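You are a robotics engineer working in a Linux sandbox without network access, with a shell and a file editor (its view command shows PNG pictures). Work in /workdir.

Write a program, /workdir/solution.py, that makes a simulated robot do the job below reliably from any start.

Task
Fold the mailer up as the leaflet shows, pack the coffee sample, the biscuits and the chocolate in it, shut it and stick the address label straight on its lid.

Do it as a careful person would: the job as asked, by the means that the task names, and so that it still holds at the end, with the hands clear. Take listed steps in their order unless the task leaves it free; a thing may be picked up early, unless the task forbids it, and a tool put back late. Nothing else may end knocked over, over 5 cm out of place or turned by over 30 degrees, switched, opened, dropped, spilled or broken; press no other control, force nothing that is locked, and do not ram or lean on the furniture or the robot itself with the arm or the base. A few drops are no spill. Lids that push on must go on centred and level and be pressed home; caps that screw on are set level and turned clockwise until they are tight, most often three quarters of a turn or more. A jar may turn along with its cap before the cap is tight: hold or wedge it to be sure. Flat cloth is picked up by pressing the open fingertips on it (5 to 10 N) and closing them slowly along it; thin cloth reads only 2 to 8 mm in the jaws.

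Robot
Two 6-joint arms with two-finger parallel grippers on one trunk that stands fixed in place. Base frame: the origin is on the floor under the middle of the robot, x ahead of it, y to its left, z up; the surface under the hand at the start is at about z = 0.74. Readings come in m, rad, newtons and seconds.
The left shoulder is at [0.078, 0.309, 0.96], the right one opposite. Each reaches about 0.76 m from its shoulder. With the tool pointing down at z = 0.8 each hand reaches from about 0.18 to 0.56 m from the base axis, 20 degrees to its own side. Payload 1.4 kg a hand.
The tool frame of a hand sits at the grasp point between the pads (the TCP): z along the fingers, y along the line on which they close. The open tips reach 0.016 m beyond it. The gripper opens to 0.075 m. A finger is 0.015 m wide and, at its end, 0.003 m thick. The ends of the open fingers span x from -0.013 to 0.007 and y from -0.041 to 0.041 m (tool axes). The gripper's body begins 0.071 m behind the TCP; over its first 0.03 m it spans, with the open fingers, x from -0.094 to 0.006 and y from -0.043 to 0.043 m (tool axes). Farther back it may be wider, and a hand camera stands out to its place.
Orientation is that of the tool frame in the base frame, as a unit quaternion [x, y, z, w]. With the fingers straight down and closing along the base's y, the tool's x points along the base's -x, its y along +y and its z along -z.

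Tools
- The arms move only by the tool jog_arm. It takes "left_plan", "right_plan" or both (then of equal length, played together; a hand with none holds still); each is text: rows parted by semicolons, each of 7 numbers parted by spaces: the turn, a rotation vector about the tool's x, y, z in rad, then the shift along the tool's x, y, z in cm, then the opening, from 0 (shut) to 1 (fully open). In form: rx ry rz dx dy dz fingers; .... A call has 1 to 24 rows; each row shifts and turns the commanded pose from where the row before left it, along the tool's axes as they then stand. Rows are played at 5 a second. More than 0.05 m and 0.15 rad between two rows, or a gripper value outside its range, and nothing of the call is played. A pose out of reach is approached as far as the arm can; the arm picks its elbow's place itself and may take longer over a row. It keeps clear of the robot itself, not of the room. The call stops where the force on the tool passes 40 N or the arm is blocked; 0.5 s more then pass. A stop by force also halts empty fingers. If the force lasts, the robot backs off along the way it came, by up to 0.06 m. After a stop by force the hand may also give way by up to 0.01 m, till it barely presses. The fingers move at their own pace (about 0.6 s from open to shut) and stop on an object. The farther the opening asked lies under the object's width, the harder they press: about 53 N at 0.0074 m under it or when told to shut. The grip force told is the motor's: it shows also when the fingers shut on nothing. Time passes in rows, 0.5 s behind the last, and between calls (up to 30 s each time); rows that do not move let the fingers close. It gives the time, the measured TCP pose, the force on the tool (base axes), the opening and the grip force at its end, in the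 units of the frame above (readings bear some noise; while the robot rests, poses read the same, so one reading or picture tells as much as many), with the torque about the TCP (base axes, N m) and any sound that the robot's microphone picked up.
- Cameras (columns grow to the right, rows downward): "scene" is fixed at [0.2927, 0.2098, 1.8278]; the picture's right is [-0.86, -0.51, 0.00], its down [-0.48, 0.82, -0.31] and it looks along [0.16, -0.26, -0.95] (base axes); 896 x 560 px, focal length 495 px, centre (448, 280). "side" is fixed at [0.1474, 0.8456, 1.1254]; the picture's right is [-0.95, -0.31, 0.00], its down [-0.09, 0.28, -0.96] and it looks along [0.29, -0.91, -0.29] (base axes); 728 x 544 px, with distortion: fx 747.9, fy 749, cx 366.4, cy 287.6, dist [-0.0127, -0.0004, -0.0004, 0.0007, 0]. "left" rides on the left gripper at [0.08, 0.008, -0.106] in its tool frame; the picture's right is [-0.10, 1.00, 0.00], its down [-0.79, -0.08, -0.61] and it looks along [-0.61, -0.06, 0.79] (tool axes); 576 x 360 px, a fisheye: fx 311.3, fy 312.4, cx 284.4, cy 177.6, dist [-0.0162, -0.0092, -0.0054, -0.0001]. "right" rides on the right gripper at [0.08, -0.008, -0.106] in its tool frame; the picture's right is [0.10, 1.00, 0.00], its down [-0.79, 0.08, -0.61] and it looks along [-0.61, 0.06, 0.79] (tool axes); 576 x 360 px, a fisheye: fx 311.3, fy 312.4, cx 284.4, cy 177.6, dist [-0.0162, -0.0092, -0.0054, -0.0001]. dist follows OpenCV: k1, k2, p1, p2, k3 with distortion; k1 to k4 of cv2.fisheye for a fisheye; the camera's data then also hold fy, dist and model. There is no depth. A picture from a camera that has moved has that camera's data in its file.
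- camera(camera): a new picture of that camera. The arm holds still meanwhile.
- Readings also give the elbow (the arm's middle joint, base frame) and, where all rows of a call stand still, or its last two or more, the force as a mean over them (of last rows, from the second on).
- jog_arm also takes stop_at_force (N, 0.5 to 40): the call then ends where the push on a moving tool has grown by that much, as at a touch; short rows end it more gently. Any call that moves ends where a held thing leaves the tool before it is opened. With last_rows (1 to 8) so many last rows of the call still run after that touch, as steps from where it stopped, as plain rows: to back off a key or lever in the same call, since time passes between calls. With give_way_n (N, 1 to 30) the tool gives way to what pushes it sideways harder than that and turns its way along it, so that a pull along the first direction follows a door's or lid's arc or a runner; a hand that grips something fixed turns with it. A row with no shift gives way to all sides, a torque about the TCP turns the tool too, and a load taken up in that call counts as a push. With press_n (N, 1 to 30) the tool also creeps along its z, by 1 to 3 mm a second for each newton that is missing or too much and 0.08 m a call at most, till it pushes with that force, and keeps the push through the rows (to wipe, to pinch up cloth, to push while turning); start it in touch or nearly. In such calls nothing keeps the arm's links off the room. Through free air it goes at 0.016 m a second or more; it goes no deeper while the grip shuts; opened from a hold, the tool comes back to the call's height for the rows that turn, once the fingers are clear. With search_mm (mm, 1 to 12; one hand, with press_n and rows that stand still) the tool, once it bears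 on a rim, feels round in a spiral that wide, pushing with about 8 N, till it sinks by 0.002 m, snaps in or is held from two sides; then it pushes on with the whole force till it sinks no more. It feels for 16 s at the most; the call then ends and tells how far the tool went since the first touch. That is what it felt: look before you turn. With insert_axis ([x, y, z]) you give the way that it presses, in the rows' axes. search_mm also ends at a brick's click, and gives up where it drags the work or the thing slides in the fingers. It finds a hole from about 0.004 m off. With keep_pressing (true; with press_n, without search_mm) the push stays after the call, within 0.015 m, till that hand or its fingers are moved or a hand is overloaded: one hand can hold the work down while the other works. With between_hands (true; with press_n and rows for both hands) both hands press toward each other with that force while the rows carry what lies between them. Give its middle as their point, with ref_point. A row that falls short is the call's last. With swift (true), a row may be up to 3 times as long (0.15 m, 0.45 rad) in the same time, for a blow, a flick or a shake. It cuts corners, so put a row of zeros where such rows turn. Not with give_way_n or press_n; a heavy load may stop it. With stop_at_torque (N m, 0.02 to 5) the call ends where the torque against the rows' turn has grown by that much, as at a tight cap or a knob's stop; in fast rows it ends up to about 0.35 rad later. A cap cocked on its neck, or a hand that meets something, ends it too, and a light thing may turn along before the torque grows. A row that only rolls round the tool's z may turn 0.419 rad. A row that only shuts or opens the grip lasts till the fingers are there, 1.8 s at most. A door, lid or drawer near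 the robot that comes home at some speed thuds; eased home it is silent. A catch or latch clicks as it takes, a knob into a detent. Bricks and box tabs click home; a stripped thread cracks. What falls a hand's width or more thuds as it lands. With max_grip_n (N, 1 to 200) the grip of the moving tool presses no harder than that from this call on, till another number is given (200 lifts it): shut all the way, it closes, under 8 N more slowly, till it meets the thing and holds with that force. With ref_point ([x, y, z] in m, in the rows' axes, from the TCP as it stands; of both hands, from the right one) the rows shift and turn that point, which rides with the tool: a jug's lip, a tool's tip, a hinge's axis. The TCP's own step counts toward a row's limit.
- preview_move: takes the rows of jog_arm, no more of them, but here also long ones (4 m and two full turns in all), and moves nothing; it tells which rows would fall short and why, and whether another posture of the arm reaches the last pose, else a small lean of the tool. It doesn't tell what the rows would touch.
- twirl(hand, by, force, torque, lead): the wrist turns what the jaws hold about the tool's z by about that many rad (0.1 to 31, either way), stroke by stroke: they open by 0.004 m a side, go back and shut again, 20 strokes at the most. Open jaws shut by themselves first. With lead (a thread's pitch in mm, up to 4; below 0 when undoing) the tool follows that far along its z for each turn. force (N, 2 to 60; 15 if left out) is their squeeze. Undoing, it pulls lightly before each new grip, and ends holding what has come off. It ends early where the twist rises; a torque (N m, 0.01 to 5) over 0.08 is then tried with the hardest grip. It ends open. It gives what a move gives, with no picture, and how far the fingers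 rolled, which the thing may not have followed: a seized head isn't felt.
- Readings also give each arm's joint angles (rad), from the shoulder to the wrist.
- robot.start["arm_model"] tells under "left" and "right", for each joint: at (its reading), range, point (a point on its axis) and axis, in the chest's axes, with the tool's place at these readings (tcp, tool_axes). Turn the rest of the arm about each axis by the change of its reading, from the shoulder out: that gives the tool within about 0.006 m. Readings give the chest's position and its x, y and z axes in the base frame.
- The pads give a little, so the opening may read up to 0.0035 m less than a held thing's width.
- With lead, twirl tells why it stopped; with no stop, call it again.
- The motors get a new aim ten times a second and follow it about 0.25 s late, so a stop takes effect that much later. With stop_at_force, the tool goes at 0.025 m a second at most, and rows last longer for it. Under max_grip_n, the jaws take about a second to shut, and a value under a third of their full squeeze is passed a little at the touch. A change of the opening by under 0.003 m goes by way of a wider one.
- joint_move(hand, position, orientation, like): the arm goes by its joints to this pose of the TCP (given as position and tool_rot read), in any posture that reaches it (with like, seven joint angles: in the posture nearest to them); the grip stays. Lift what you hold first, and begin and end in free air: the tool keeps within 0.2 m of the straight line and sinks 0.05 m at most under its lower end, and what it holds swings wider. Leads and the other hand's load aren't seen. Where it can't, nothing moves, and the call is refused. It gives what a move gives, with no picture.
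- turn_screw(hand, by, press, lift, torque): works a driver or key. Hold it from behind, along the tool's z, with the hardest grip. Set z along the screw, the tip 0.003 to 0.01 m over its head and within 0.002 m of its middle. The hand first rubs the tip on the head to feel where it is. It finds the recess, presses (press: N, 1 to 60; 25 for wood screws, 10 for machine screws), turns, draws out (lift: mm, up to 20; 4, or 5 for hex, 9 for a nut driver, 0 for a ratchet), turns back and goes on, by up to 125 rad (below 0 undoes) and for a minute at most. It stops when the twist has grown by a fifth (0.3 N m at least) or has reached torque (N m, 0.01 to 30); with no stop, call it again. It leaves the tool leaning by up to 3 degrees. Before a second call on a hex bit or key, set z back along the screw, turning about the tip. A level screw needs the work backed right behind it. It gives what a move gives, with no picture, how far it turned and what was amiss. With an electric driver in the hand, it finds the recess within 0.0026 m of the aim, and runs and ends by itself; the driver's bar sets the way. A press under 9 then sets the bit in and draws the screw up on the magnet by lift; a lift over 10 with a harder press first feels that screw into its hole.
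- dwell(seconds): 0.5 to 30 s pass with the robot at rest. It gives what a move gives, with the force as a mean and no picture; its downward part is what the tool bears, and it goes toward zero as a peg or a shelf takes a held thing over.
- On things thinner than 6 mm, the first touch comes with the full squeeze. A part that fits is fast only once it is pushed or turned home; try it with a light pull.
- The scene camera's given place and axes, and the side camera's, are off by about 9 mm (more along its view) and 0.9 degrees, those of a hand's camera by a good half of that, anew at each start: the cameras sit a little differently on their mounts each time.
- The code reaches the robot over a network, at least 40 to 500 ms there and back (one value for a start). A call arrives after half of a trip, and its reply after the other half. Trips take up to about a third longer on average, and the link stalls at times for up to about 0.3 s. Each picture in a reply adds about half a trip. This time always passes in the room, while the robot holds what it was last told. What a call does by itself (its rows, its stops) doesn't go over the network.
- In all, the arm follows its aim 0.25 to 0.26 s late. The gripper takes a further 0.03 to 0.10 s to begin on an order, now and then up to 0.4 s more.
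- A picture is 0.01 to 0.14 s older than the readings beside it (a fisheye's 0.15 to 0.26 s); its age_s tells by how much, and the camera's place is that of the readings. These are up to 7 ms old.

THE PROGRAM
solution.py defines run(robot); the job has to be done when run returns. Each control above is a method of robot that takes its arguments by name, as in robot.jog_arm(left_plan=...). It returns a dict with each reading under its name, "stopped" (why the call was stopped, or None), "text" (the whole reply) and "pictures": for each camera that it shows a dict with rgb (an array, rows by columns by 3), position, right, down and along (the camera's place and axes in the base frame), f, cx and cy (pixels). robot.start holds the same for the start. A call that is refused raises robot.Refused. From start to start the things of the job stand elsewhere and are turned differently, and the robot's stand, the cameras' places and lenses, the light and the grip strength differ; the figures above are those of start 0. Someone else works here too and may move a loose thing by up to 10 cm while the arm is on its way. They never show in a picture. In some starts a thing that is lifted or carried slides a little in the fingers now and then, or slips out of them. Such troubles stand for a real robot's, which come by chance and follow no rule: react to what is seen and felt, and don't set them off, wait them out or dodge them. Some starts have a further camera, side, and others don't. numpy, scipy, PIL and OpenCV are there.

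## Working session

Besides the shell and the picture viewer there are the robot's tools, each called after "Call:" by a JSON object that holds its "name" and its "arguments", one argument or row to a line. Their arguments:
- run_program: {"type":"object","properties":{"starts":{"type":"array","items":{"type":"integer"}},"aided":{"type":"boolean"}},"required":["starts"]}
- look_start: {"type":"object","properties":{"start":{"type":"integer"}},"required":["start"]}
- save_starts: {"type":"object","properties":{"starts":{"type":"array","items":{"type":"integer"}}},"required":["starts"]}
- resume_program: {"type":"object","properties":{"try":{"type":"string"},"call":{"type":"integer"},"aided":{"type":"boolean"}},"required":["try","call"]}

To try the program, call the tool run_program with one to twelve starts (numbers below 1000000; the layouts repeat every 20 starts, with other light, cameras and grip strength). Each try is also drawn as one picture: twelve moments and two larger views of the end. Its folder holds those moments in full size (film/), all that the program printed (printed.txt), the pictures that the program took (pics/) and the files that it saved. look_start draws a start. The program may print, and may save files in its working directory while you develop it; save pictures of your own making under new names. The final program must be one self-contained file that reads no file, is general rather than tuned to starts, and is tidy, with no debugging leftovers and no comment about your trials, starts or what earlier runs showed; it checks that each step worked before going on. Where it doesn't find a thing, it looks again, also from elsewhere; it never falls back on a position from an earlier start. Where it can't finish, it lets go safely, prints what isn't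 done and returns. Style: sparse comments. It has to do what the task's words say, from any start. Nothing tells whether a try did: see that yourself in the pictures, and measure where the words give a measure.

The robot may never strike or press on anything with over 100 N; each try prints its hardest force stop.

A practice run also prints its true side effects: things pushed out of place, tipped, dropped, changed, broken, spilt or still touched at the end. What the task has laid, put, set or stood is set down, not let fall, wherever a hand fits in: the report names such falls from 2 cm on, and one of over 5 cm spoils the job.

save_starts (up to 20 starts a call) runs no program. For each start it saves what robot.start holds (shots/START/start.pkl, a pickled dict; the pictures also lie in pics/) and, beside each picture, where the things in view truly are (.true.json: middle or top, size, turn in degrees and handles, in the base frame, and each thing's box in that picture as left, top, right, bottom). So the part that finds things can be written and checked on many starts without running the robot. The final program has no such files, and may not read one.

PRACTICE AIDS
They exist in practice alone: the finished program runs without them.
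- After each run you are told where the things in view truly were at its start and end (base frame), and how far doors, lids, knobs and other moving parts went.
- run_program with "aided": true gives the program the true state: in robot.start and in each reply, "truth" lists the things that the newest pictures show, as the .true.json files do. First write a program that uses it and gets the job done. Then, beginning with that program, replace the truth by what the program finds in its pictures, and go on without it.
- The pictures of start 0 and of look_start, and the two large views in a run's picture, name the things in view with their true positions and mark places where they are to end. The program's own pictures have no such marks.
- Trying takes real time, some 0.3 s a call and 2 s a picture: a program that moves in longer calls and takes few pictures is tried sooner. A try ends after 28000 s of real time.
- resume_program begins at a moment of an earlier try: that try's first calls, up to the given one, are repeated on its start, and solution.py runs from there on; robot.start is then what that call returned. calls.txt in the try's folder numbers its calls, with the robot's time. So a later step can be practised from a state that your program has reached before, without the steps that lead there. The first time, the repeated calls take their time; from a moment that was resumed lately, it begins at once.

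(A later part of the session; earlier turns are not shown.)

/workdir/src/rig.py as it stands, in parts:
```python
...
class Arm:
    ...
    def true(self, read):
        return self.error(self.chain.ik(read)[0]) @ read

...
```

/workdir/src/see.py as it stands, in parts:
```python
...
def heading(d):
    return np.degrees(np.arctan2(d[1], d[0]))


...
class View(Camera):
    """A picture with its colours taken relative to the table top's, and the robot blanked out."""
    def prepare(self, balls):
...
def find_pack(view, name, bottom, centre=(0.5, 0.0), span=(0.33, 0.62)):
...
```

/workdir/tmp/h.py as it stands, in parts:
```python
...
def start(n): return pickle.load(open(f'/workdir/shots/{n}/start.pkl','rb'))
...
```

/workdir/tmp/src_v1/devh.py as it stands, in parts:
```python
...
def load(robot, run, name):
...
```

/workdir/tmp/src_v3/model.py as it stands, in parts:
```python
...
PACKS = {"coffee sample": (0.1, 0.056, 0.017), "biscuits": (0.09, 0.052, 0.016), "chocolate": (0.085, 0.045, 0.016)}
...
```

```bash
cd /workdir && cat src/see.py
```

```text
def on_table(x, y, yaw, height=HALF):
    return pose((x, y, TABLE + height), rz(yaw))


def heading(d):
    return np.degrees(np.arctan2(d[1], d[0]))


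def rectangle(a, b):
    return np.array([(-a, -b), (a, -b), (a, b), (-a, b)]) / 2


def corners(size):
    return np.array([(*p, z * size[2] / 2) for z in (-1, 1) for p in rectangle(*size[:2])])


def sample(image, px):
    shape = px.shape[:-1]
    px = px.astype(np.float32).reshape(shape[0], -1, 2)
    out = cv2.remap(image, px[..., 0], px[..., 1], cv2.INTER_LINEAR, borderMode=cv2.BORDER_CONSTANT, borderValue=np.nan)
    return out.reshape(shape)


def grid(lo, hi, step, z):
    a, b = np.meshgrid(np.arange(lo[0], hi[0], step), np.arange(lo[1], hi[1], step), indexing="ij")
    return np.stack([a, b, 0 * a + z], -1)


def ramp(x, zero, one):
    return np.clip((x - zero) / (one - zero), -1, 1)


class View(Camera):
    """A picture with its colours taken relative to the table top's, and the robot blanked out."""

    def prepare(self, balls):
        f = cv2.GaussianBlur(self.rgb.astype(np.float32), (0, 0), 0.7) + 4
        hidden = np.zeros(f.shape[:2], np.uint8)
        local = apply(inv(self.T), balls[:, :3])
        for p, r in zip(local, balls[:, 3]):
            far = np.linalg.norm(p)
            if p[2] > 0.3 * far and far > 1.5 * r:
                ring = p + r * np.array([rot(p, a) for a in range(0, 360, 45)]) @ unit(np.cross(p, (1, 0, 0)))
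                cv2.fillConvexPoly(hidden, cv2.convexHull(self.pixels(ring).round().astype(np.int32)), 1)
        f[cv2.dilate(hidden, np.ones((7, 7), np.uint8)) > 0] = np.nan
        maps = np.log([f[..., 0] / f[..., 1], f[..., 1] / f[..., 2], f.mean(2)])
        table = np.array([sample(m, self.project(grid((0.2, -0.6), (0.75, 0.5), 0.01, TABLE))).ravel() for m in maps])
        table = table[:, np.isfinite(table[2])]
        wood = np.median(table[:, table[2] >= np.percentile(table[2], 30)], 1) if table.size else np.nanmedian(maps, (1, 2))
        self.red, self.yellow, self.light = maps - wood[:, None, None]
        dark = cv2.morphologyEx((self.light < -0.95).astype(np.uint8), cv2.MORPH_OPEN, np.ones((4, 4), np.uint8))
        self.brown = np.where(cv2.dilate(dark, np.ones((7, 7), np.uint8)) > 0, np.nan, self.red + self.yellow).astype(np.float32)

    def evidence(self, name):
        """From -1 to 1: how much each pixel looks like the named thing."""
        red, yellow, light = self.red, self.yellow, self.light
        if name == "card":
            return ramp(self.brown, 0.13, 0.21)
        if name == "coffee sample":
            return ramp(red - yellow, 0.22, 0.45)
        if name == "biscuits":
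            return ramp(np.maximum(red + 0.25, yellow + 0.19), 0, -0.13)
        if name == "chocolate":
            return np.minimum(ramp(yellow - 2.3 * np.abs(red), 0.06, 0.25), ramp(yellow, 0.2, 0.4))
        if name == "board":
            return np.where(np.abs(red) + np.abs(yellow) > 0.55, 0, ramp(red + yellow, -0.12, -0.2)) + 0 * red
        return np.minimum(ramp(red + yellow, -0.07, -0.15), ramp(light, *((-0.1, 0.1) if name == "label" else (-0.6, -0.4))))

    def match(self, image, faces, z, centre, span, yaws, step, rim=4):
        """The place and score of the best match of a shape, given as convex sets of points about the height z."""
        size = int(max(np.linalg.norm(face, axis=1).max() for face in faces) * 1.6 / step) + rim
        lo, hi = vec(*centre) - span - size * step, vec(*centre) + span + size * step
        top = np.nan_to_num(sample(image.astype(np.float32), self.project(grid(lo, hi, step, z))))
        eye, best = self.T[:3, 3] - vec(*centre, z), (None, -np.inf)
        for yaw in yaws:
            mask = np.zeros((2 * size + 1,) * 2, np.uint8)
            for face in faces:
                p = face @ rz(yaw).T
                flat = eye[:2] + (p - eye)[:, :2] * eye[2] / np.maximum(eye[2] - p[:, 2:], 0.01)
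                cv2.fillConvexPoly(mask, cv2.convexHull(np.round(flat[:, ::-1] / step + size).astype(np.int32)), 1)
            template = (2.0 * mask - cv2.dilate(mask, np.ones((2 * rim + 1,) * 2, np.uint8))).astype(np.float32)
            score = cv2.matchTemplate(top, template, cv2.TM_CCORR) / np.abs(template).sum()
            i, j = np.unravel_index(score.argmax(), score.shape)
            if score[i, j] > best[1]:
                best = pose((*(lo + step * vec(i + size, j + size)), z), rz(yaw)), score[i, j]
        return best


def find_steps(image, px, n, reach, signed=True, cap=0.3):
    """Where, within reach along n, the image falls most clearly; and by how much (nan where it is hidden)."""
    s = np.arange(-reach - 4, reach + 4.1, 0.5)
    profile = sample(image, px[:, None] + s[None, :, None] * n[:, None])
    total, bad = np.nan_to_num(profile).cumsum(1), np.isnan(profile).cumsum(1)
    fall = (2 * total[:, 7:-8] - total[:, :-15] - total[:, 14:-1]) / 7
    fall = np.where(bad[:, 14:-1] > bad[:, :-15], -1, np.where(np.reshape(signed, (-1, 1)), fall, np.abs(fall)))
    at, rows = s[7:-8] + 0.25, np.arange(len(px))
    best = np.argmax(np.minimum(fall, cap) * (1 - 0.3 * (at / (reach + 1)) ** 2), 1)
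    near = np.clip(best[:, None] + np.arange(-3, 4), 0, len(at) - 1)
    peak = np.maximum(fall[rows[:, None], near] - 0.7 * fall[rows, best][:, None], 0) + 1e-9
    shift = (peak * at[near]).sum(1) / peak.sum(1)
    return px + shift[:, None] * n, np.where(fall[:, len(at) // 2] == -1, np.nan, fall[rows, best])


def fit_edges(match, x, sigma, reaches):
    """Fits x so that predicted edges lie on seen ones; match(x, reach) gives the misses as a function of x.

    Returns x, its information matrix, and how many edge points agree of how many are in view."""
    prior, x, sigma = np.array(x, float), np.array(x, float), np.array(sigma, float)
    for reach in reaches:
        misses, seen = match(x, reach)
        r = misses(x)
        J = np.array([(misses(x + d) - r) * 100 for d in np.diag(sigma) / 100]).T
        z = np.zeros(len(x))
        for scale in np.geomspace(reach, max(0.6, reach / 6), 6):
            w = 0.3 / (1 + ((r + J @ z) / scale) ** 2) ** 2 / max(1, reach / 6) ** 2
            H = (J * w[:, None]).T @ J
            z = -np.linalg.solve(H + np.eye(len(x)), J.T @ (w * r) + (x - prior) / sigma)
        x = x + z * sigma
    return x, H / np.outer(sigma, sigma), int((np.abs(misses(x)) < 1.5).sum()), seen


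def fit_solid(view, image, frame, size, reaches, sigma=(0.01, 0.01, 0, 0, 0, 0.15), within=np.eye(4)):
    """The frame of a flat cuboid whose outline the image shows, and the share of the outline that agrees."""
    free = np.flatnonzero(sigma)

    def placed(x):
        return frame @ twist(np.eye(6)[free].T @ x)

    def match(x, reach):
        T, ends = placed(x), apply(within, corners(size))
        local = apply(inv(view.T) @ T, ends)
        flat = local @ Rot.align_vectors([UP], [local.mean(0)])[0].as_matrix().T
        ends = ends[cv2.convexHull((1000 * flat[:, :2] / flat[:, 2:]).astype(np.float32), returnPoints=False)[:, 0]]
        lines = [np.linspace(a, b, int(np.linalg.norm(b - a) / 0.003))[1:-1] for a, b in zip(ends, np.roll(ends, -1, 0))]
        points = np.concatenate([line[:-1] for line in lines])
        px = view.project(apply(T, points))
        t = view.project(apply(T, np.concatenate([line[1:] for line in lines]))) - px
        n = np.c_[t[:, 1], -t[:, 0]] / np.linalg.norm(t, axis=1, keepdims=True)
        target, strength = find_steps(image.astype(np.float32), px, n, reach, cap=1.2)
        good = np.nan_to_num(strength) > 0.35
        return lambda x: dot(view.project(apply(placed(x), points)) - target, n)[good], np.isfinite(strength).sum()

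    x, _, agree, seen = fit_edges(match, np.zeros(len(free)), np.array(sigma)[free], reaches)
    return placed(x), agree / max(seen, 40)


def spread(view, point, length):
    """A round kernel whose radius is a length at a point."""
    r = int(length * view.f[0] / np.linalg.norm(view.T[:3, 3] - point)) + 1
    return cv2.getStructuringElement(cv2.MORPH_ELLIPSE, (2 * r + 1,) * 2)


def find_solid(view, image, size, z, centre, span, yaws):
    """The frame of a cuboid with its middle at the height z, or None."""
    kernel = spread(view, (*centre, z), 0.004)
    filled = cv2.morphologyEx(np.nan_to_num(image), cv2.MORPH_CLOSE, kernel)
    frame, score = view.match(filled, [corners(size)], z, centre, vec(*span), yaws, 0.004, rim=2)
    if score < 0.35:
        return None
    frame, share = fit_solid(view, image, frame, size, np.maximum(len(kernel) * vec(1, 0.7, 0.4, 0.25), 2).round())
    note("     solid", float(score), share) if VERBOSE else None
    return frame if share + score > 1.1 else None


def find_pack(view, name, bottom, centre=(0.5, 0.0), span=(0.33, 0.62)):
    colour, z = view.evidence(name), bottom + PACKS[name][2] / 2
    near = cv2.dilate((colour > 0.5).astype(np.uint8), spread(view, (*centre, z), 0.03))
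    filled = np.zeros_like(near)
    for contour in cv2.findContours((colour > 0.5).astype(np.uint8), cv2.RETR_EXTERNAL, cv2.CHAIN_APPROX_SIMPLE)[0]:
        cv2.fillConvexPoly(filled, cv2.convexHull(contour), 1)
    patch = np.where(cv2.erode(filled, np.ones((3, 3), np.uint8)), view.evidence("pale"), view.evidence("label"))
    image = np.where(near, np.maximum(colour, patch), colour)
    return find_solid(view, image, PACKS[name], z, centre, span, range(0, 180, 6))


def find_label(view, centre=(0.5, 0.0), span=(0.22, 0.68)):
    """The label on its dark feeder, with its x from the free end to the far one."""
    z = TABLE + FEEDER[2]
    near = cv2.dilate((view.light < -0.7).astype(np.uint8), spread(view, (*centre, z), 0.035))
    frame = find_solid(view, np.where(near, view.evidence("label"), -1), LABEL, z, centre, span, range(-75, 76, 5))
    if frame is not None:
        around = [(0.055 + 0.02 * k, 0.01 * j, 0) for k in range(2) for j in range(-4, 5)]
        around += [(0.01 * k, s * 0.043, 0) for k in range(5) for s in (-1, 1)]
        if np.mean(sample(view.light, view.project(apply(frame, around))) < -0.6) > 0.6:
            return frame


def find_leaflet(view):
    """The frame of the leaning sheet, found by its print and then by its pale edge."""
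    frame = pose((0.65, 0, TABLE))
    kernel = spread(view, frame[:3, 3], 0.03)
    light, tint = np.nan_to_num(view.light), np.nan_to_num(view.red + view.yellow)
    ground = cv2.morphologyEx(light, cv2.MORPH_CLOSE, kernel)
    pale = -cv2.morphologyEx(cv2.medianBlur(tint, 5), cv2.MORPH_OPEN, kernel)
    ink = (ground - light > 0.3) & (pale > 0.08) & (np.abs(view.red - 0.7 * view.yellow) < 0.2)
    inked = cv2.morphologyEx(ink.astype(np.uint8), cv2.MORPH_CLOSE, kernel)
    image = (2.0 * inked - 1 + ramp(pale, 0.08, 0.14)) / 2
    for span in ((0.2, 0.45), (0.05, 0.05)):
        frame, score = view.match(image, [apply(LEANING, corners(LEAFLET))], TABLE, frame[:2, 3], vec(*span), range(-45, 46, 3), 0.005, rim=5)
    frame, share = fit_solid(view, 8 * pale, frame, LEAFLET, (16, 10, 6, 4), (0.03, 0.03, 0, 0, 0, 0.15), LEANING)
    note("     leaflet", float(score), share) if VERBOSE else None
    return frame if score + share > 0.6 else None


def find_clutter(view):
    """Outlines of large coloured things on the table."""
    lo, step = vec(0.2, -0.8), 0.005
    top = sample(np.abs(view.red - 0.7 * view.yellow), view.project(grid(lo, (0.85, 0.8), step, TABLE + 0.02)))
    mask = cv2.morphologyEx((top > 0.3).astype(np.uint8), cv2.MORPH_OPEN, np.ones((9, 9), np.uint8))
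    ways = np.array([rz(a)[:2, 0] for a in range(0, 360, 45)])
    for contour in cv2.findContours(mask, cv2.RETR_EXTERNAL, cv2.CHAIN_APPROX_SIMPLE)[0]:
        if cv2.contourArea(contour) * step ** 2 > 0.009:
            reach = (ways @ (lo + step * contour[:, 0, ::-1]).T).max(1) + 0.005
            yield np.array([np.linalg.solve(ways[[k - 1, k]], reach[[k - 1, k]]) for k in range(8)])
```

```bash
cd /workdir && cat src/pack.py src/lid.py
```

```text
class Packing(Folding):
    def pack(self, place):
        self.bring(place)
        while len(self.stowed) < len(PACKS):
            for name in PACKS:
                if name not in self.stowed:
                    self.seek_pack(name)
            left = [name for name in PACKS if name not in self.stowed]
            near = sorted(left, key=lambda name: self.pack_range(name, "left"))
            name, hand, drawn = self.choose(Packing.stow, [(n, "left", False) for n in left] + [(near[0], "left", True)] + [(n, "right", False) for n in left])
            self.until(lambda: name in self.stowed, lambda: self.stow_again(name), f"the {name} is not packed", tries=5)

    def pack_range(self, name, hand):
        return np.linalg.norm((self.packs[name][:3, 3] - self.rig.arms[hand].chain.point[0])[:2])

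    def seek_pack(self, name):
        if self.rig.robot:
            self.seek(lambda view: self.see_pack(view, name), f"the {name}", self.packs.pop(name, None))

    def seek(self, see, what, last):
        """Looks for a thing from above, and then with the hands' cameras from several places."""
        if see(self.rig.look()):
            return
        self.clear()
        if see(self.rig.look()):
            return
        for arm in sorted(self.rig.arms.values(), key=lambda a: 0 if last is None else -a.side * last[1, 3]):
            for x, y, toward, lean in ((0.27, 0.4, 10, 0), (0.38, 0.3, 0, 25), (0.32, 0.1, -30, 10), (0.3, 0.5, 30, 10)):
                self.go(arm, Step(pose((x, arm.side * y, 0.99), tool(arm.side * toward, lean)), width=OPEN), settle=False)
                if see(self.rig.look(arm)) or see(self.rig.look()):
                    return
            self.park(arm)
        raise Failed(f"{what} is not to be seen")

    def stow_again(self, name):
        self.seek_pack(name)
        if self.lies_well(name):
            self.stowed.append(name)
        else:
            self.perform(Packing.stow, [(name, hand, drawn) for drawn in (False, True) for hand in HANDS])

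    def lies_well(self, name):
        """Whether a pack lies in the mailer, clear of where the lid's flaps will come."""
        return (np.abs(apply(inv(self.frame) @ self.packs[name], corners(PACKS[name]))[:, :2]) < (0.051, 0.069)).all()

    def approach_pack(self, arm, name, choices, **options):
        def look():
            before = self.packs[name]
            if self.rig.robot and not any(self.see_pack(self.rig.look(eye), name, centre=before[:2, 3], span=(0.13, 0.13)) for eye in (arm, None)):
                raise Failed(f"the {name} is not to be seen")
            return min(distance(before @ pose(0 * UP, rz(a)), self.packs[name]) for a in (0, 180))

        return self.approach(arm, choices, look, **options)

    def draw_pack(self, arm, name):
        """Draws a pack that lies too far off nearer, with both fingertips hooked behind it or else pressed on it."""
        size, way = PACKS[name], max(self.pack_range(name, arm.name) - 0.46, 0.02)

        def frame():
            T = self.packs[name]
            return T @ pose(size[2] / 2 * UP, rz(90 * np.sign(T[:3, 1] @ (T[:3, 3] - arm.chain.point[0]))))

        def touches(lean, depth):
            x, press = (size[1] / 2 + depth * np.tan(np.radians(lean)), 0) if depth else (0.012 - size[1] / 2, 5)
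            path = [(x + 0.6 * depth, 0.03, 0), (x + 0.6 * depth, -depth, 0), (x, -depth, press), (x - way, -depth, press), (x - way + 0.008, 0.02, 0)]
            return [self.touch_at(frame(), (x, 0, z), tool(0, lean), tip=(0.0065, 0, 0.016), width=0.05, push=-force * UP, without=(name,))
                    for x, z, force in path]

        ways = (25, 0.009), (35, 0.009), (45, 0.009), (53, 0.007), (55, 0.005), (45, 0), (53, 0)
        steps = self.approach_pack(arm, name, lambda: itertools.starmap(touches, ways))
        self.rig.move({arm: steps[0]}, speed=0.05, settle=True)
        self.rig.move({arm: steps[1:]}, speed=0.06)
        self.packs[name] = pose(-way * frame()[:3, 0]) @ self.packs[name]

    def stow(self, name, hand, drawn):
        """Takes a pack across its width and lays it on the others in the middle of the mailer."""
        rig, arm, size = self.rig, self.rig.arms[hand], PACKS[name]
        if drawn:
            self.draw_pack(arm, name)

        def touches(frame, web, lean, heights, width, give):
            low = 0.0035 + 0.007 * np.sin(np.radians(lean)) - size[2] / 2
            return [self.touch_at(frame, (low + z) * UP, tool(web, lean), width=width, give=give, without=(name, "floor")) for z in heights]

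        def bed():
            return self.frame @ pose((self.bed_height(name) + size[2] / 2 - self.frame[2, 3]) * UP, rz(90))

        def taking(lean):
            return (touches(self.packs[name], web, lean, (0.035, 0), min(size[1] + 0.022, OPEN), (6, 0, 0)) for web in (0, 180))

        def laying(lean):
            return (touches(bed(), web, lean, (TABLE + 0.11 - bed()[2, 3], 0.008, 0), size[1] + 0.012, (4, 0, 4)) for web in (180, 0))

        def room(job, lean):
            job.plan(arm, taking(lean), supple=1, limit=0.003), job.plan(arm, laying(lean), supple=1, limit=0.005)

        lean, = self.choose(room, ((0,), (15,), (30,)))
        down, = self.approach_pack(arm, name, lambda: taking(lean), supple=1, limit=0.006)
        rig.move({arm: down}, speed=0.06, settle=True)
        rig.grip(arm, size[1] - 0.005, size[1] + 0.002)
        taken, source = arm.goal, self.packs.pop(name)
        ends = [(x * (size[0] / 2 - 0.01), y * (size[1] / 2 - 0.01), 0) for x in (-1, 0, 1) for y in (-1, 1)]
        arm.load = np.c_[apply(inv(taken) @ source, ends), [0.012] * 6]
        try:
            rig.move({arm: pose(0.035 * UP) @ taken}, speed=0.08)
            above, *_ = self.plan(arm, laying(lean), supple=1)
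            self.go(arm, above.pose)
            self.observe(hands=[hand])
            above, near, down = self.plan(arm, laying(lean), supple=1)
            if rig.robot and arm.width < size[1] - 0.008:
                raise Failed(f"the {name} slipped out")
            self.go(arm, above.pose)
        except Failed:
            if rig.robot and arm.width > size[1] - 0.008:
                self.go(arm, pose(0.035 * UP) @ taken)
                rig.move({arm: taken}, speed=0.05, settle=True)
                self.packs[name] = source
            raise
        finally:
            arm.load = arm.load[:0]
        rig.move({arm: [Step(near.pose), Step(down.pose, -2 * UP, speed=0.015)]}, speed=0.07, settle=True)
        st(arm, self.frame, "laid")
        rig.set_width(arm, down.width)
        rig.move({arm: above}, speed=0.1)
        self.packs[name] = bed()
        if rig.robot is None:
            self.stowed.append(name)


class Closing(Packing):
    def is_shut(self):
        return self.angles["back"] + self.angles["lid"] > 172 and self.angles["tuck"] > 68

    def close(self):
        for side in HANDS:
            name = f"{side} wing"
            self.until(lambda: self.angles[name] > 88, lambda: self.fold_wing(side), f"the {name} is not folded in", [name, "lid", "tuck"], tries=4)
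        self.clear()
        self.until(lambda: self.angles["tuck"] > 38, lambda: self.perform(Closing.bend_tuck, zip(HANDS)), "the tuck flap is not bent", ["lid", "tuck"])
        self.until(self.is_shut, lambda: self.perform(Closing.shut_lid, zip(HANDS)), "the lid is not shut", ["lid", "tuck", "back"])
        self.perform(Closing.square_up, zip(HANDS))
        self.clear()
        self.observe("back", "front", "lid")

    def take_tuck(self, arm, bends=(None,)):
        """Pinches the tuck flap from above. Returns the steps that turn it about its crease and back, if that is asked."""
        def touches(aside, to):
            lid, now = self.angles["lid"], self.angles["tuck"]

            def at(angles, back=0, **options):
                return self.edge_touch(arm, "tuck", (270, arm.side * 10, 0), angles, aside, back, **options)

            path = [at({}, back, width=0.04) for back in (0.07, 0)]
            if to is None:
                return path
            for share in np.linspace(0, 1, 6):
                angles = {"lid": lid - 8 * share, "tuck": now + share * (to - now)}
                path.append(at(angles, push=-5 * fold({**self.angles, **angles})[NAMES.index("lid"), :3, 0], without=("tuck",)))
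            return path + [at({"lid": lid, "tuck": 0.5 * to}, back, without=("tuck",)) for back in (0.07, 0)]

        steps = self.approach(arm, lambda: (touches(aside, to) for to in bends for aside in (35, 45, 55)))
        self.pinch(arm, steps)
        return steps[1:]

    def fold_wing(self, side):
        """While the other hand steadies the lid, one finger swings the wing round toward the second, behind the lid."""
        arm, name, s = self.rig.arms[side], f"{side} wing", SIDES[side]
        other = self.rig.other(arm)
        if not other.holding:
            self.let_go(arm)
            self.take_tuck(other)
            self.rig.move({other: Step(other.goal, -5 * UP)})
            self.observe("lid")

        def touches(lean):
            now = self.angles[name]
            turn = rot((0, -1, 0), self.angles["back"] + self.angles["lid"] - 90) @ tool(-s * 90, lean)

            def along(a, radius, off, width, force=0.0):
                at, face = (self.on(name, (186, s * (81.5 + radius), z - off), {name: a}) for z in (0, 1))
                return self.touch(at, turn, pad(turn, width, vec(-1, 0, 0)), width, push=force * unit(face - at),
                                  angles={name: a}, without=(name,) * bool(force))

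            path = [along(now, radius, 22, 0.05) for radius in (80, 45)]
            for a, radius, off, width in ((10, 45, 5, 0.05), (35, 45, 4, 0.05), (60, 44, 3, 0.05), (85, 40, 2, 0.05),
                                          (110, 35, 2, 0.042), (135, 31, 2, 0.03), (155, 24, 2, 0.018), (172, 17, 2, 0.008)):
                if a > now:
                    path.append(along(a, radius, off, width, 2.0 if a < 150 else 0.1))
            return path

        self.rig.move({arm: self.approach(arm, lambda: map(touches, (60, 54, 66, 48)))}, speed=0.05, spin=30)
        self.rig.set_width(arm, 0.005 if self.angles[name] < 45 else 0)
        st(arm, self.frame, "wing")
        self.rig.move({arm: [Step(pose(-0.008 * self.frame[:3, 0]) @ arm.goal, width=0.04, speed=0.02)]})
        self.rig.move({arm: arm.goal @ pose((0, 0, -0.06))}, speed=0.08)
        self.angles[name] = 96.0

    def bend_tuck(self, hand):
        arm = self.rig.arms[hand]
        steps = self.take_tuck(arm, (95, 85, 75))
        self.rig.move({arm: steps[:-2]}, speed=0.06, spin=30)
        self.rig.wait(2)
        self.rig.move({arm: steps[-1]}, speed=0.06, spin=30)
        self.angles["tuck"] = 1.05 * self.planned[-1].angles["tuck"]
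        self.let_go(arm)

    def shut_lid(self, hand):
        """One finger draws the lid down by its tuck flap and steers that in; the other then presses it home."""
        arm, back = self.rig.arms[hand], self.angles["back"]
        other, upright = self.rig.other(arm), 90 - back

        def touches(aside):
            def on(name, u, off, lid, tuck, lean, width, force):
                angles = {"lid": upright + lid, "tuck": tuck}
                at, face = (self.on(name, (u, 0, z - off), angles) for z in (0, 1))
                turn = rot((0, -1, 0), lean) @ tool(-arm.side * 90, np.interp(lid, (0, 58), (aside, aside / 3)))
                tip = pad(turn, width, vec(-1 if name == "tuck" else 1, 0, 0)) + vec(0.005, 0, 0)
                return self.touch(at, turn, tip, width, push=force * unit(face - at), angles=angles, without=("tuck", "lid") * bool(force))

            start, now = self.angles["lid"] - upright, self.angles["tuck"]
            path = [on("tuck", 283, off, start, now, 0, 0.058, 0) for off in (30, 8)]
            for lid, tuck, off, lean, force in ((10, 54, 3, 0, 0.3), (25, 62, 2, 0, 0.6), (40, 77, 2, 2, 1), (46, 100, 2, 2, 2.2),
                                                (52, 114, 2, 4, 3), (60, 114, 2, 11, 3), (68, 110, 2, 19, 3)):
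                path.append(on("tuck", 283, off, max(lid, start), max(tuck, now), lean, 0.058, force))
            for lid, lean, force in ((70, 12, 1.5), (77, 2, 2.5), (85, -6, 4), (92, -8, 8)):
                path.append(on("lid", 186, 1.5, lid, 90, lean, OPEN, force))
            return path + [on("lid", 186, 85, 90, 90, 0, OPEN, 0)]

        steps = self.approach(arm, lambda: map(touches, (30, 40, 48)))
        self.angles.update(self.planned[4].angles)
        stages = (13, 25, back, 0), (-2, 12, back, 0), (-2, 4, back, 0)
        stop = self.plan(other, (self.wall_touches(other, "back", stages, aside, lean) for lean in (20, 12) for aside in (40, 48, 30)), steps[3:])
        self.rig.move({arm: steps[:4]}, speed=0.05, spin=30)
        self.go(other, stop[0], ahead=None)
        self.rig.move({other: stop[1:]}, speed=0.03)
        self.rig.move({arm: steps[4:6]}, speed=0.04)
        probe(self, "bent", "lid", "tuck", "left wing", "right wing")
        self.rig.move({arm: steps[6:8]}, speed=0.04)
        probe(self, "in", "lid", "tuck", "left wing", "right wing")
        self.rig.move({arm: steps[8:-1]}, speed=0.04)
        probe(self, "home", "lid", "tuck", "back", "front")
        self.rig.wait(2)
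        self.rig.move({other: stop[0]})
        self.rig.move({arm: steps[-1]})
        self.angles.update(lid=upright + 92, tuck=80)
        self.clear()

    def square_up(self, hand):
        """Squeezes the front and back walls upright against the lid."""
        front = self.rig.arms[hand]
        back, paths = self.rig.other(front), {}
        for arm, name in ((back, "back"), (front, "front")):
            now = self.angles[name]
            stages = (27, 25, now, 0), (2, 12, now, 0), (2, 4, now, 0), (2, 2, 91, 4), (2, 2, 93, 8)
            choices = (self.wall_touches(arm, name, stages, aside, lean) for lean in (20, 12, 30) for aside in (40, 30, 48, 20))
            paths[arm] = self.plan(arm, choices, paths.get(back, []))
        self.go(back, paths[back][0], ahead=paths[back][1:])
        self.go(front, paths[front][0], ahead=None)
        self.rig.move({arm: steps[1:3] for arm, steps in paths.items()}, speed=0.04)
        self.rig.move({arm: steps[3:] for arm, steps in paths.items()}, speed=0.01)
        self.rig.wait(2)
        self.rig.move({arm: steps[2::-1] for arm, steps in paths.items()}, speed=0.03)
        self.angles.update(front=91, back=89.5, lid=92.5, tuck=87)
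```

```bash
cd /workdir && cat src/label.py; cat tmp/ld.py
```

```text
class Job(Closing):
    def lid_top(self):
        """The frame in the middle of the shut lid, on its face."""
        return self.frame @ fold(self.angles)[NAMES.index("lid")] @ pose((0.187, 0, -HALF), rot((0, 1, 0), 180))

    def label_touch(self, frame, held, rise, angle, back=0.0, width=0.0, without=("lid", "feeder")):
        """The pinch on the label's near end, with the label bent up from its far edge by an angle."""
        turn, shift = held
        length = LABEL[0] - 0.016
        at = vec(LABEL[0] / 2 - back, 0, rise) + length * vec(-np.cos(np.radians(angle)), 0, np.sin(np.radians(angle)))
        return self.touch_at(frame, at + shift, turn, width=width, without=without)

    def stick_label(self):
        def fetch():
            if self.rig.robot:
                self.seek(self.see_label, "the label", self.label)
            hands = sorted(HANDS, key=lambda hand: -SIDES[hand] * self.label[1, 3])
            ways = ((hand, lean, skew, web) for hand in hands for skew in (0, -12, 12, -24, 24) for lean in (52, 60, 45) for web in (90, -90))
            self.peel_label(*self.choose(lambda job, *way: (job.peel_label(*way), job.lay_label()), ways))

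        def transfer():
            if self.pinched is None:
                fetch()
            self.lay_label()

        self.until(lambda: self.labelled, transfer, "the label is not on the lid", tries=5)
        self.perform(Job.smooth_label, zip(HANDS))
        self.observe()
        if self.rig.robot:
            self.check_label()

    def laying(self, held, slope):
        stages = (slope, 0.05), (slope, 0.012), (slope, 0.003), (15, 0), (8, 0)
        path = [self.label_touch(self.lid_top(), held, rise, angle) for angle, rise in stages]
        return [path + [replace(path[-1], at=path[-1].at - back * path[-1].turn[:, 2], width=0.008) for back in (0, 0.05)]]

    def peel_label(self, hand, lean, skew, web):
        rig, arm, held = self.rig, self.rig.arms[hand], (tool(skew + web, lean, skew), 0 * UP)

        def taking():
            path = [self.label_touch(self.label, held, 0, 0, back, 0.022, ("feeder",) * (back == 0)) for back in (0.04, 0)]
            return [path + [self.label_touch(self.label, held, rise, angle) for angle, rise in ((12, 0), (25, 0), (40, 0.002), (45, 0.03))]]

        def look():
            before = self.label
            if rig.robot and not any(self.see_label(rig.look(eye), centre=before[:2, 3], span=(0.13, 0.13)) for eye in (arm, None)):
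                raise Failed("the label is not to be seen")
            return distance(before, self.label)

        self.plan(arm, self.laying(held, 90 - lean))
        steps = self.approach(arm, taking, look, limit=0.01)
        rig.move({arm: steps[0]}, speed=0.05, settle=True)
        st(arm, self.label, "label")
        rig.set_width(arm, 0)
        self.pinched = arm, held, 90 - lean
        rig.move({arm: steps[1:]}, speed=0.03)

    def lay_label(self):
        """Lines the label up over the lid by sight and lays it on, far end first; the other hand pins it for the release."""
        rig, (arm, held, slope) = self.rig, self.pinched
        other = rig.other(arm)

        def pinning():
            for lean, toward in ((20, 60), (30, 75), (40, 75)):
                turn = tool(-other.side * toward, lean)
                yield [self.touch_at(self.lid_top(), (0.026, 0, z), turn, give=(10, 15, 25), without=("lid",) * (z < 0.01)) for z in (0.065, 0.005)]

        steps = self.plan(arm, self.laying(held, slope))
        arm.load = np.array([(*held[0].T @ rot((0, 1, 0), slope) @ vec(x, y, 0) + TIP, 0.008) for x in (0.03, 0.065) for y in (-0.025, 0.025)])
        try:
            self.go(arm, steps[0], ahead=steps)
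        finally:
            arm.load = arm.load[:0]
        self.go(other, self.plan(other, pinning(), steps)[0], ahead=None)
        self.observe()
        for _ in range(4):
            rig.move({arm: self.plan(arm, self.laying(held, slope))[1]}, speed=0.04, settle=True)
            self.observe(hands=[other.name])
            aim = self.lid_top() @ pose((LABEL[0] / 2, 0, 0.012), rot((0, 1, 0), slope)) @ pose((-LABEL[0] / 2, 0, 0))
            seen = self.see_held_label(aim) if rig.robot else aim
            if seen is None:
                if self.see_label(self.views[0]):
                    self.pinched = None
                    raise Failed("the label stayed on its feeder")
                break
            note("   label miss", (inv(aim) @ seen)[:3, 3] * 1e3, np.degrees(rotvec((inv(aim) @ seen)[:3, :3]))) if rig.robot else None
            better = inv(self.lid_top()) @ aim @ inv(seen) @ arm.goal
            nominal = apply(inv(self.lid_top()), self.label_touch(self.lid_top(), (held[0], 0 * UP), 0.012, slope).at)
            held = better[:3, :3], apply(better, TIP) - nominal
            if distance(seen, aim) < 0.003:
                break
        steps = self.plan(arm, self.laying(held, slope), limit=0.012)
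        above, down = self.plan(other, pinning(), steps, limit=0.012)
        rig.move({arm: steps[1:5], other: above}, speed=0.02, settle=True)
        self.labelled = True
        self.press(other, down, self.lid_top()[2, 3], 5)
        rig.move({arm: steps[5:]}, speed=0.025)
        self.let_go(other)

    def see_held_label(self, guess):
        """The label's frame while it hangs in the fingers over the lid; its tilts are taken as planned."""
        view = self.views[1]
        frame, share = fit_solid(view, view.evidence("pale"), guess, LABEL, (30, 20, 12, 6, 4), (0.008, 0.008, 0.003, 0.03, 0.06, 0.15))
        note("   held label", share)
        if share > 0.5:
            seen = inv(self.lid_top()) @ frame
            far, pitch = apply(seen, (LABEL[0] / 2, 0, 0)), (inv(self.lid_top()) @ guess)[:3, :3]
            return self.lid_top() @ pose((*far[:2], 0.012), rz(heading(seen[:3, 1]) - 90) @ pitch) @ pose((-LABEL[0] / 2, 0, 0))

    def check_label(self):
        view, top = self.views[0], self.lid_top()
        frame = find_solid(view, view.evidence("pale"), LABEL, top[2, 3], top[:2, 3], (0.04, 0.05), heading(top[:3, 0]) + np.arange(-30, 31, 5))
        note("   label on lid", None if frame is None else ((inv(top) @ frame)[:2, 3] * 1e3, heading((inv(top) @ frame)[:3, 0])))
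        if frame is None or abs(heading((inv(top) @ frame)[:3, 0])) > 5:
            print("The label could not be seen to lie straight on the lid.")

    def smooth_label(self, hand):
        """Strokes the label down all over while the other hand holds the mailer."""
        arm = self.rig.arms[hand]
        other, s = self.rig.other(arm), arm.side

        def strokes(lean):
            path = [(0.035, 0, 0.03, 0)]
            for k, u in enumerate(np.linspace(0.035, -0.035, 6)):
                v = 0.031 * (-1) ** k
                path += [(u, 0, 0.004, 0)] * (k == 0) + [(u, 0, 0, 4)] * (k == 0) + [(u, v, 0, 4), (u, -v, 0, 4)]
            path.append((*path[-1][:2], 0.03, 0))
            turn = rot((1, 0, 0), -s * 15) @ tool(0, lean)
            return [self.touch_at(self.lid_top(), at, turn, push=-force * UP, without=("lid",)) for *at, force in path]

        def holding(u, lean):
            turn = tool(s * 75, lean)
            return [self.touch_at(self.lid_top(), (u, -s * 0.068, z), turn, give=(10, 15, 25), without=("lid",) * (z < 0.01)) for z in (0.03, 0.005)]

        steps = self.plan(arm, map(strokes, (5, 12, 20)), [])
        above, down = self.plan(other, (holding(u, lean) for lean in (30, 40) for u in (0, 0.02, -0.02)), steps)
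        self.go(arm, steps[0], ahead=steps)
        self.go(other, above, ahead=None)
        self.press(other, down, self.lid_top()[2, 3], 12)
        self.rig.move({arm: steps[1:]}, speed=0.04)
        self.clear()

    def finish(self, place):
        if not self.is_shut():
            self.bring(place)
            self.close()
        self.stick_label()

    def attempt(self, task, options):
        """Performs a stage of the job; after a failure once more, from a fresh look at everything."""
        try:
            self.survey([self.rig.look()])
            self.perform(task, options())
        except Failed as e:
            note("STAGE FAILED", e)
            self.clear()
            self.observe(*PARTS)
            self.survey(self.views)
            self.perform(task, options())

    def fold_up(self):
        self.attempt(Job.fold_back_ear, lambda: ((hand, side) for hand, side in (HANDS[:1] * 2, HANDS[1:] * 2, HANDS[::-1], HANDS)))
        self.attempt(Job.fold_back, lambda: zip(self.places(0.345, -0.03, 0)))
        self.attempt(Job.fold_front, lambda: itertools.product(self.places(0.375, -0.035, 0), HANDS[::-1]))
        while len(self.locked) < 2:
            self.attempt(Job.fold_side, lambda: ((T, side) for T in self.places(0.365 + 0.025 * len(self.locked), -0.035, 0, 60) for side in HANDS if side not in self.locked))

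    def fill(self):
        self.attempt(Job.pack, lambda: zip(self.places(0.345, -0.035, 0)))

    def shut_and_label(self):
        self.attempt(Job.finish, lambda: zip(self.places(0.36, -0.04, 0, 1 if self.is_shut() else 30)))

    def left_to_do(self):
        todo = ["fold the mailer up"] * (len(self.locked) < 2) + [f"pack the {name}" for name in PACKS if name not in self.stowed]
        return todo + ["shut the lid"] * (not self.is_shut()) + ["stick the label on"] * (not self.labelled)


def run(robot):
    rig = Rig(robot)
    try:
        job = Job(rig, calibrate(rig))
    except Failed as e:
        print(f"Nothing is done: {e}.")
        return
    try:
        job.survey([rig.look(eye) for eye in (None, *rig.arms.values())])
        job.fold_up()
        job.fill()
        job.shut_and_label()
    except Failed as e:
        print(f"Stopped, since {e}. Not done: {', '.join(job.left_to_do()) or 'the last touches'}.")
        try:
            job.clear()
        except Failed:
            print("The hands could not be taken clear.")
import sys, pickle, os, types, glob, numpy as np
os.environ['OMP_NUM_THREADS']='1'; os.chdir('/workdir/tmp')
sol = types.ModuleType('sol'); sys.modules['sol'] = sol
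exec(compile(open(os.environ.get('SOL', '/workdir/solution.py')).read(), 'solution.py', 'exec'), sol.__dict__)
sol.note = lambda *a: print(*[("%.2f" % x if isinstance(x, float) else x) for x in a], flush=True)
globals().update({k: v for k, v in sol.__dict__.items() if not k.startswith('__')})
def ck(run, name):
    job = pickle.load(open(glob.glob(f'/workdir/runs/{run}*')[0] + f'/ck_{name}.pkl', 'rb'))[1]
    return job
def obs(run, n):
    V, frame, guess, parts, F, A, truth, off = pickle.load(open(glob.glob(f'/workdir/runs/{run}*')[0] + '/obs_%04d.pkl' % n, 'rb'))
    views = []
    for d in V:
        v = sol.View.__new__(sol.View); v.__dict__.update(d); v.rgb = cv2.imdecode(d['png'], 1); v.prepare(d['balls']); views.append(v)
    return views, frame, guess, parts, F, A, truth
def steps_of(job, arm, steps):
    F = inv(job.frame)
    for s in steps:
        T = F @ s.pose; r = arm.as_read(s.pose); C = F @ arm.true(arm.bent(r, np.array(s.push, float)) @ r)
        print('tip', apply(T, TIP) * 1e3, 'cmd', apply(C, TIP) * 1e3, 'z', T[:3, 2] * 100, 'y', T[:3, 1] * 100, 'q', np.degrees(arm.chain.ik(r)[0]).round())
```

```bash
cd /workdir && cat > tmp/pk.py <<'EOF'
from ld import *
import json
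bad=0
for n in list(range(20))+[22,31,38]:
    S = pickle.load(open(f'/workdir/shots/{n}/start.pkl','rb'))
    T={}
    for f in glob.glob(f'/workdir/shots/{n}/pics/*.true.json'):
        j=json.load(open(f))
        for t in (j if isinstance(j,list) else j.get('things',j)): T[t['name']]=t
    v=View(S['pictures']['scene']); v.hand=None; v.prepare(np.zeros((0,4)))
    out=[]
    for name in PACKS:
        F=find_pack(v,name,.748)
        out.append('%s %s'%(name[:4], 'NONE' if F is None else '%s %.0f'%((F[:2,3]-T[name]['centre'][:2])*1e3, (heading(F[:3,0])-T[name]['yaw']+90)%180-90)))
    print(n,*out,sep=' | ')
EOF
cd tmp && python3 pk.py; ls ../runs/080_start31/pics | tail -8; cat ../runs/080_start31/pics/909_left.json | head -c 900
```

```text
0 | coff [4.1 1.3] 0 | bisc [4.7 1.1] -0 | choc [4.6 2.1] 0
1 | coff [17.1  2.8] 0 | bisc [16.   2.3] 1 | choc [15.5  3.6] 1
2 | coff [ 4.9 -7.9] -2 | bisc [ 4.7 -9.6] -0 | choc [  5.5 -10.6] -1
3 | coff [-3.6 19.6] 1 | bisc [-2.9 18.4] 1 | choc [-1.6 18.2] 2
4 | coff [-5. 24.] -2 | bisc [-3.5 21.1] 1 | choc [-3.  21.3] 1
5 | coff [13.4  9. ] -2 | bisc [12.8 11.2] -0 | choc [12.1 11.7] -1
6 | coff [ 15.8 -20.8] 0 | bisc [ 16.1 -20.2] 0 | choc [ 15.6 -20.8] 0
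7 | coff [  4.  -18.4] -0 | bisc [  4.7 -19.5] 1 | choc [  5.3 -19.1] 1
8 | coff [ -5.4 -10.8] 0 | bisc [ -3.6 -11.4] 1 | choc [ -1.9 -10.7] 1
9 | coff [ 10.4 -11.8] -2 | bisc [  8.9 -10.7] -0 | choc [  8.8 -10. ] -0
10 | coff [ -0.8 -12. ] -0 | bisc [ -0.8 -11.4] -0 | choc [ -0.8 -10.9] -0
11 | coff [-2.5  0.6] 1 | bisc [1.1 2.1] 1 | choc [1.1 3. ] 1
12 | coff [-9.9 23. ] 0 | bisc [-10.7  23.3] 1 | choc [-10.9  23.2] 0
13 | coff [14.9  9.2] -0 | bisc [13.6 11.1] 1 | choc [13.8 11.2] 0
14 | coff [8.9 4.3] 1 | bisc [9.5 3.3] 0 | choc [8.9 2.6] 0
15 | coff [ 3.8 -9. ] -1 | bisc [ 3.3 -8.1] 0 | choc [ 2.2 -7. ] 1
16 | coff [-8.7  5.1] -0 | bisc [-8.8  5.4] 1 | choc [-10.4   5.3] 1
17 | coff [-31.8   0.4] -0 | bisc [-31.2   1.3] -0 | choc [-30.2   2.6] -1
18 | coff [ -5.9 -10.8] 0 | bisc [ -6.  -12.6] 1 | choc [ -5.2 -12.8] 0
19 | coff [-18.9 -17.4] 0 | bisc [-20.6 -17.9] 1 | choc [-21.4 -19. ] 1
22 | coff [-8.4 15.8] -1 | bisc [-8.6 14.6] 0 | choc [-8.1 14.3] 0
31 | coff [23.2 -1.7] 1 | bisc [25.4 -0.4] 0 | choc [26.1  0.8] 1
38 | coff [8.7 7.8] 0 | bisc [8.6 9.3] -0 | choc [8.9 8.8] 1
977_scene.json
977_scene.png
980_scene.json
980_scene.png
981_left.json
981_left.png
982_right.json
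982_right.png
{"position": [0.5245, 0.2939, 0.8904], "right": [-0.9994, 0.0307, -0.0159], "down": [0.0078, 0.6453, 0.7639], "along": [0.0338, 0.7633, -0.6451], "f": 311.3, "cx": 284.4, "cy": 177.6, "fy": 312.4, "dist": [-0.0162, -0.0092, -0.0054, -0.0001], "model": "fisheye", "age_s": 0.184}
```

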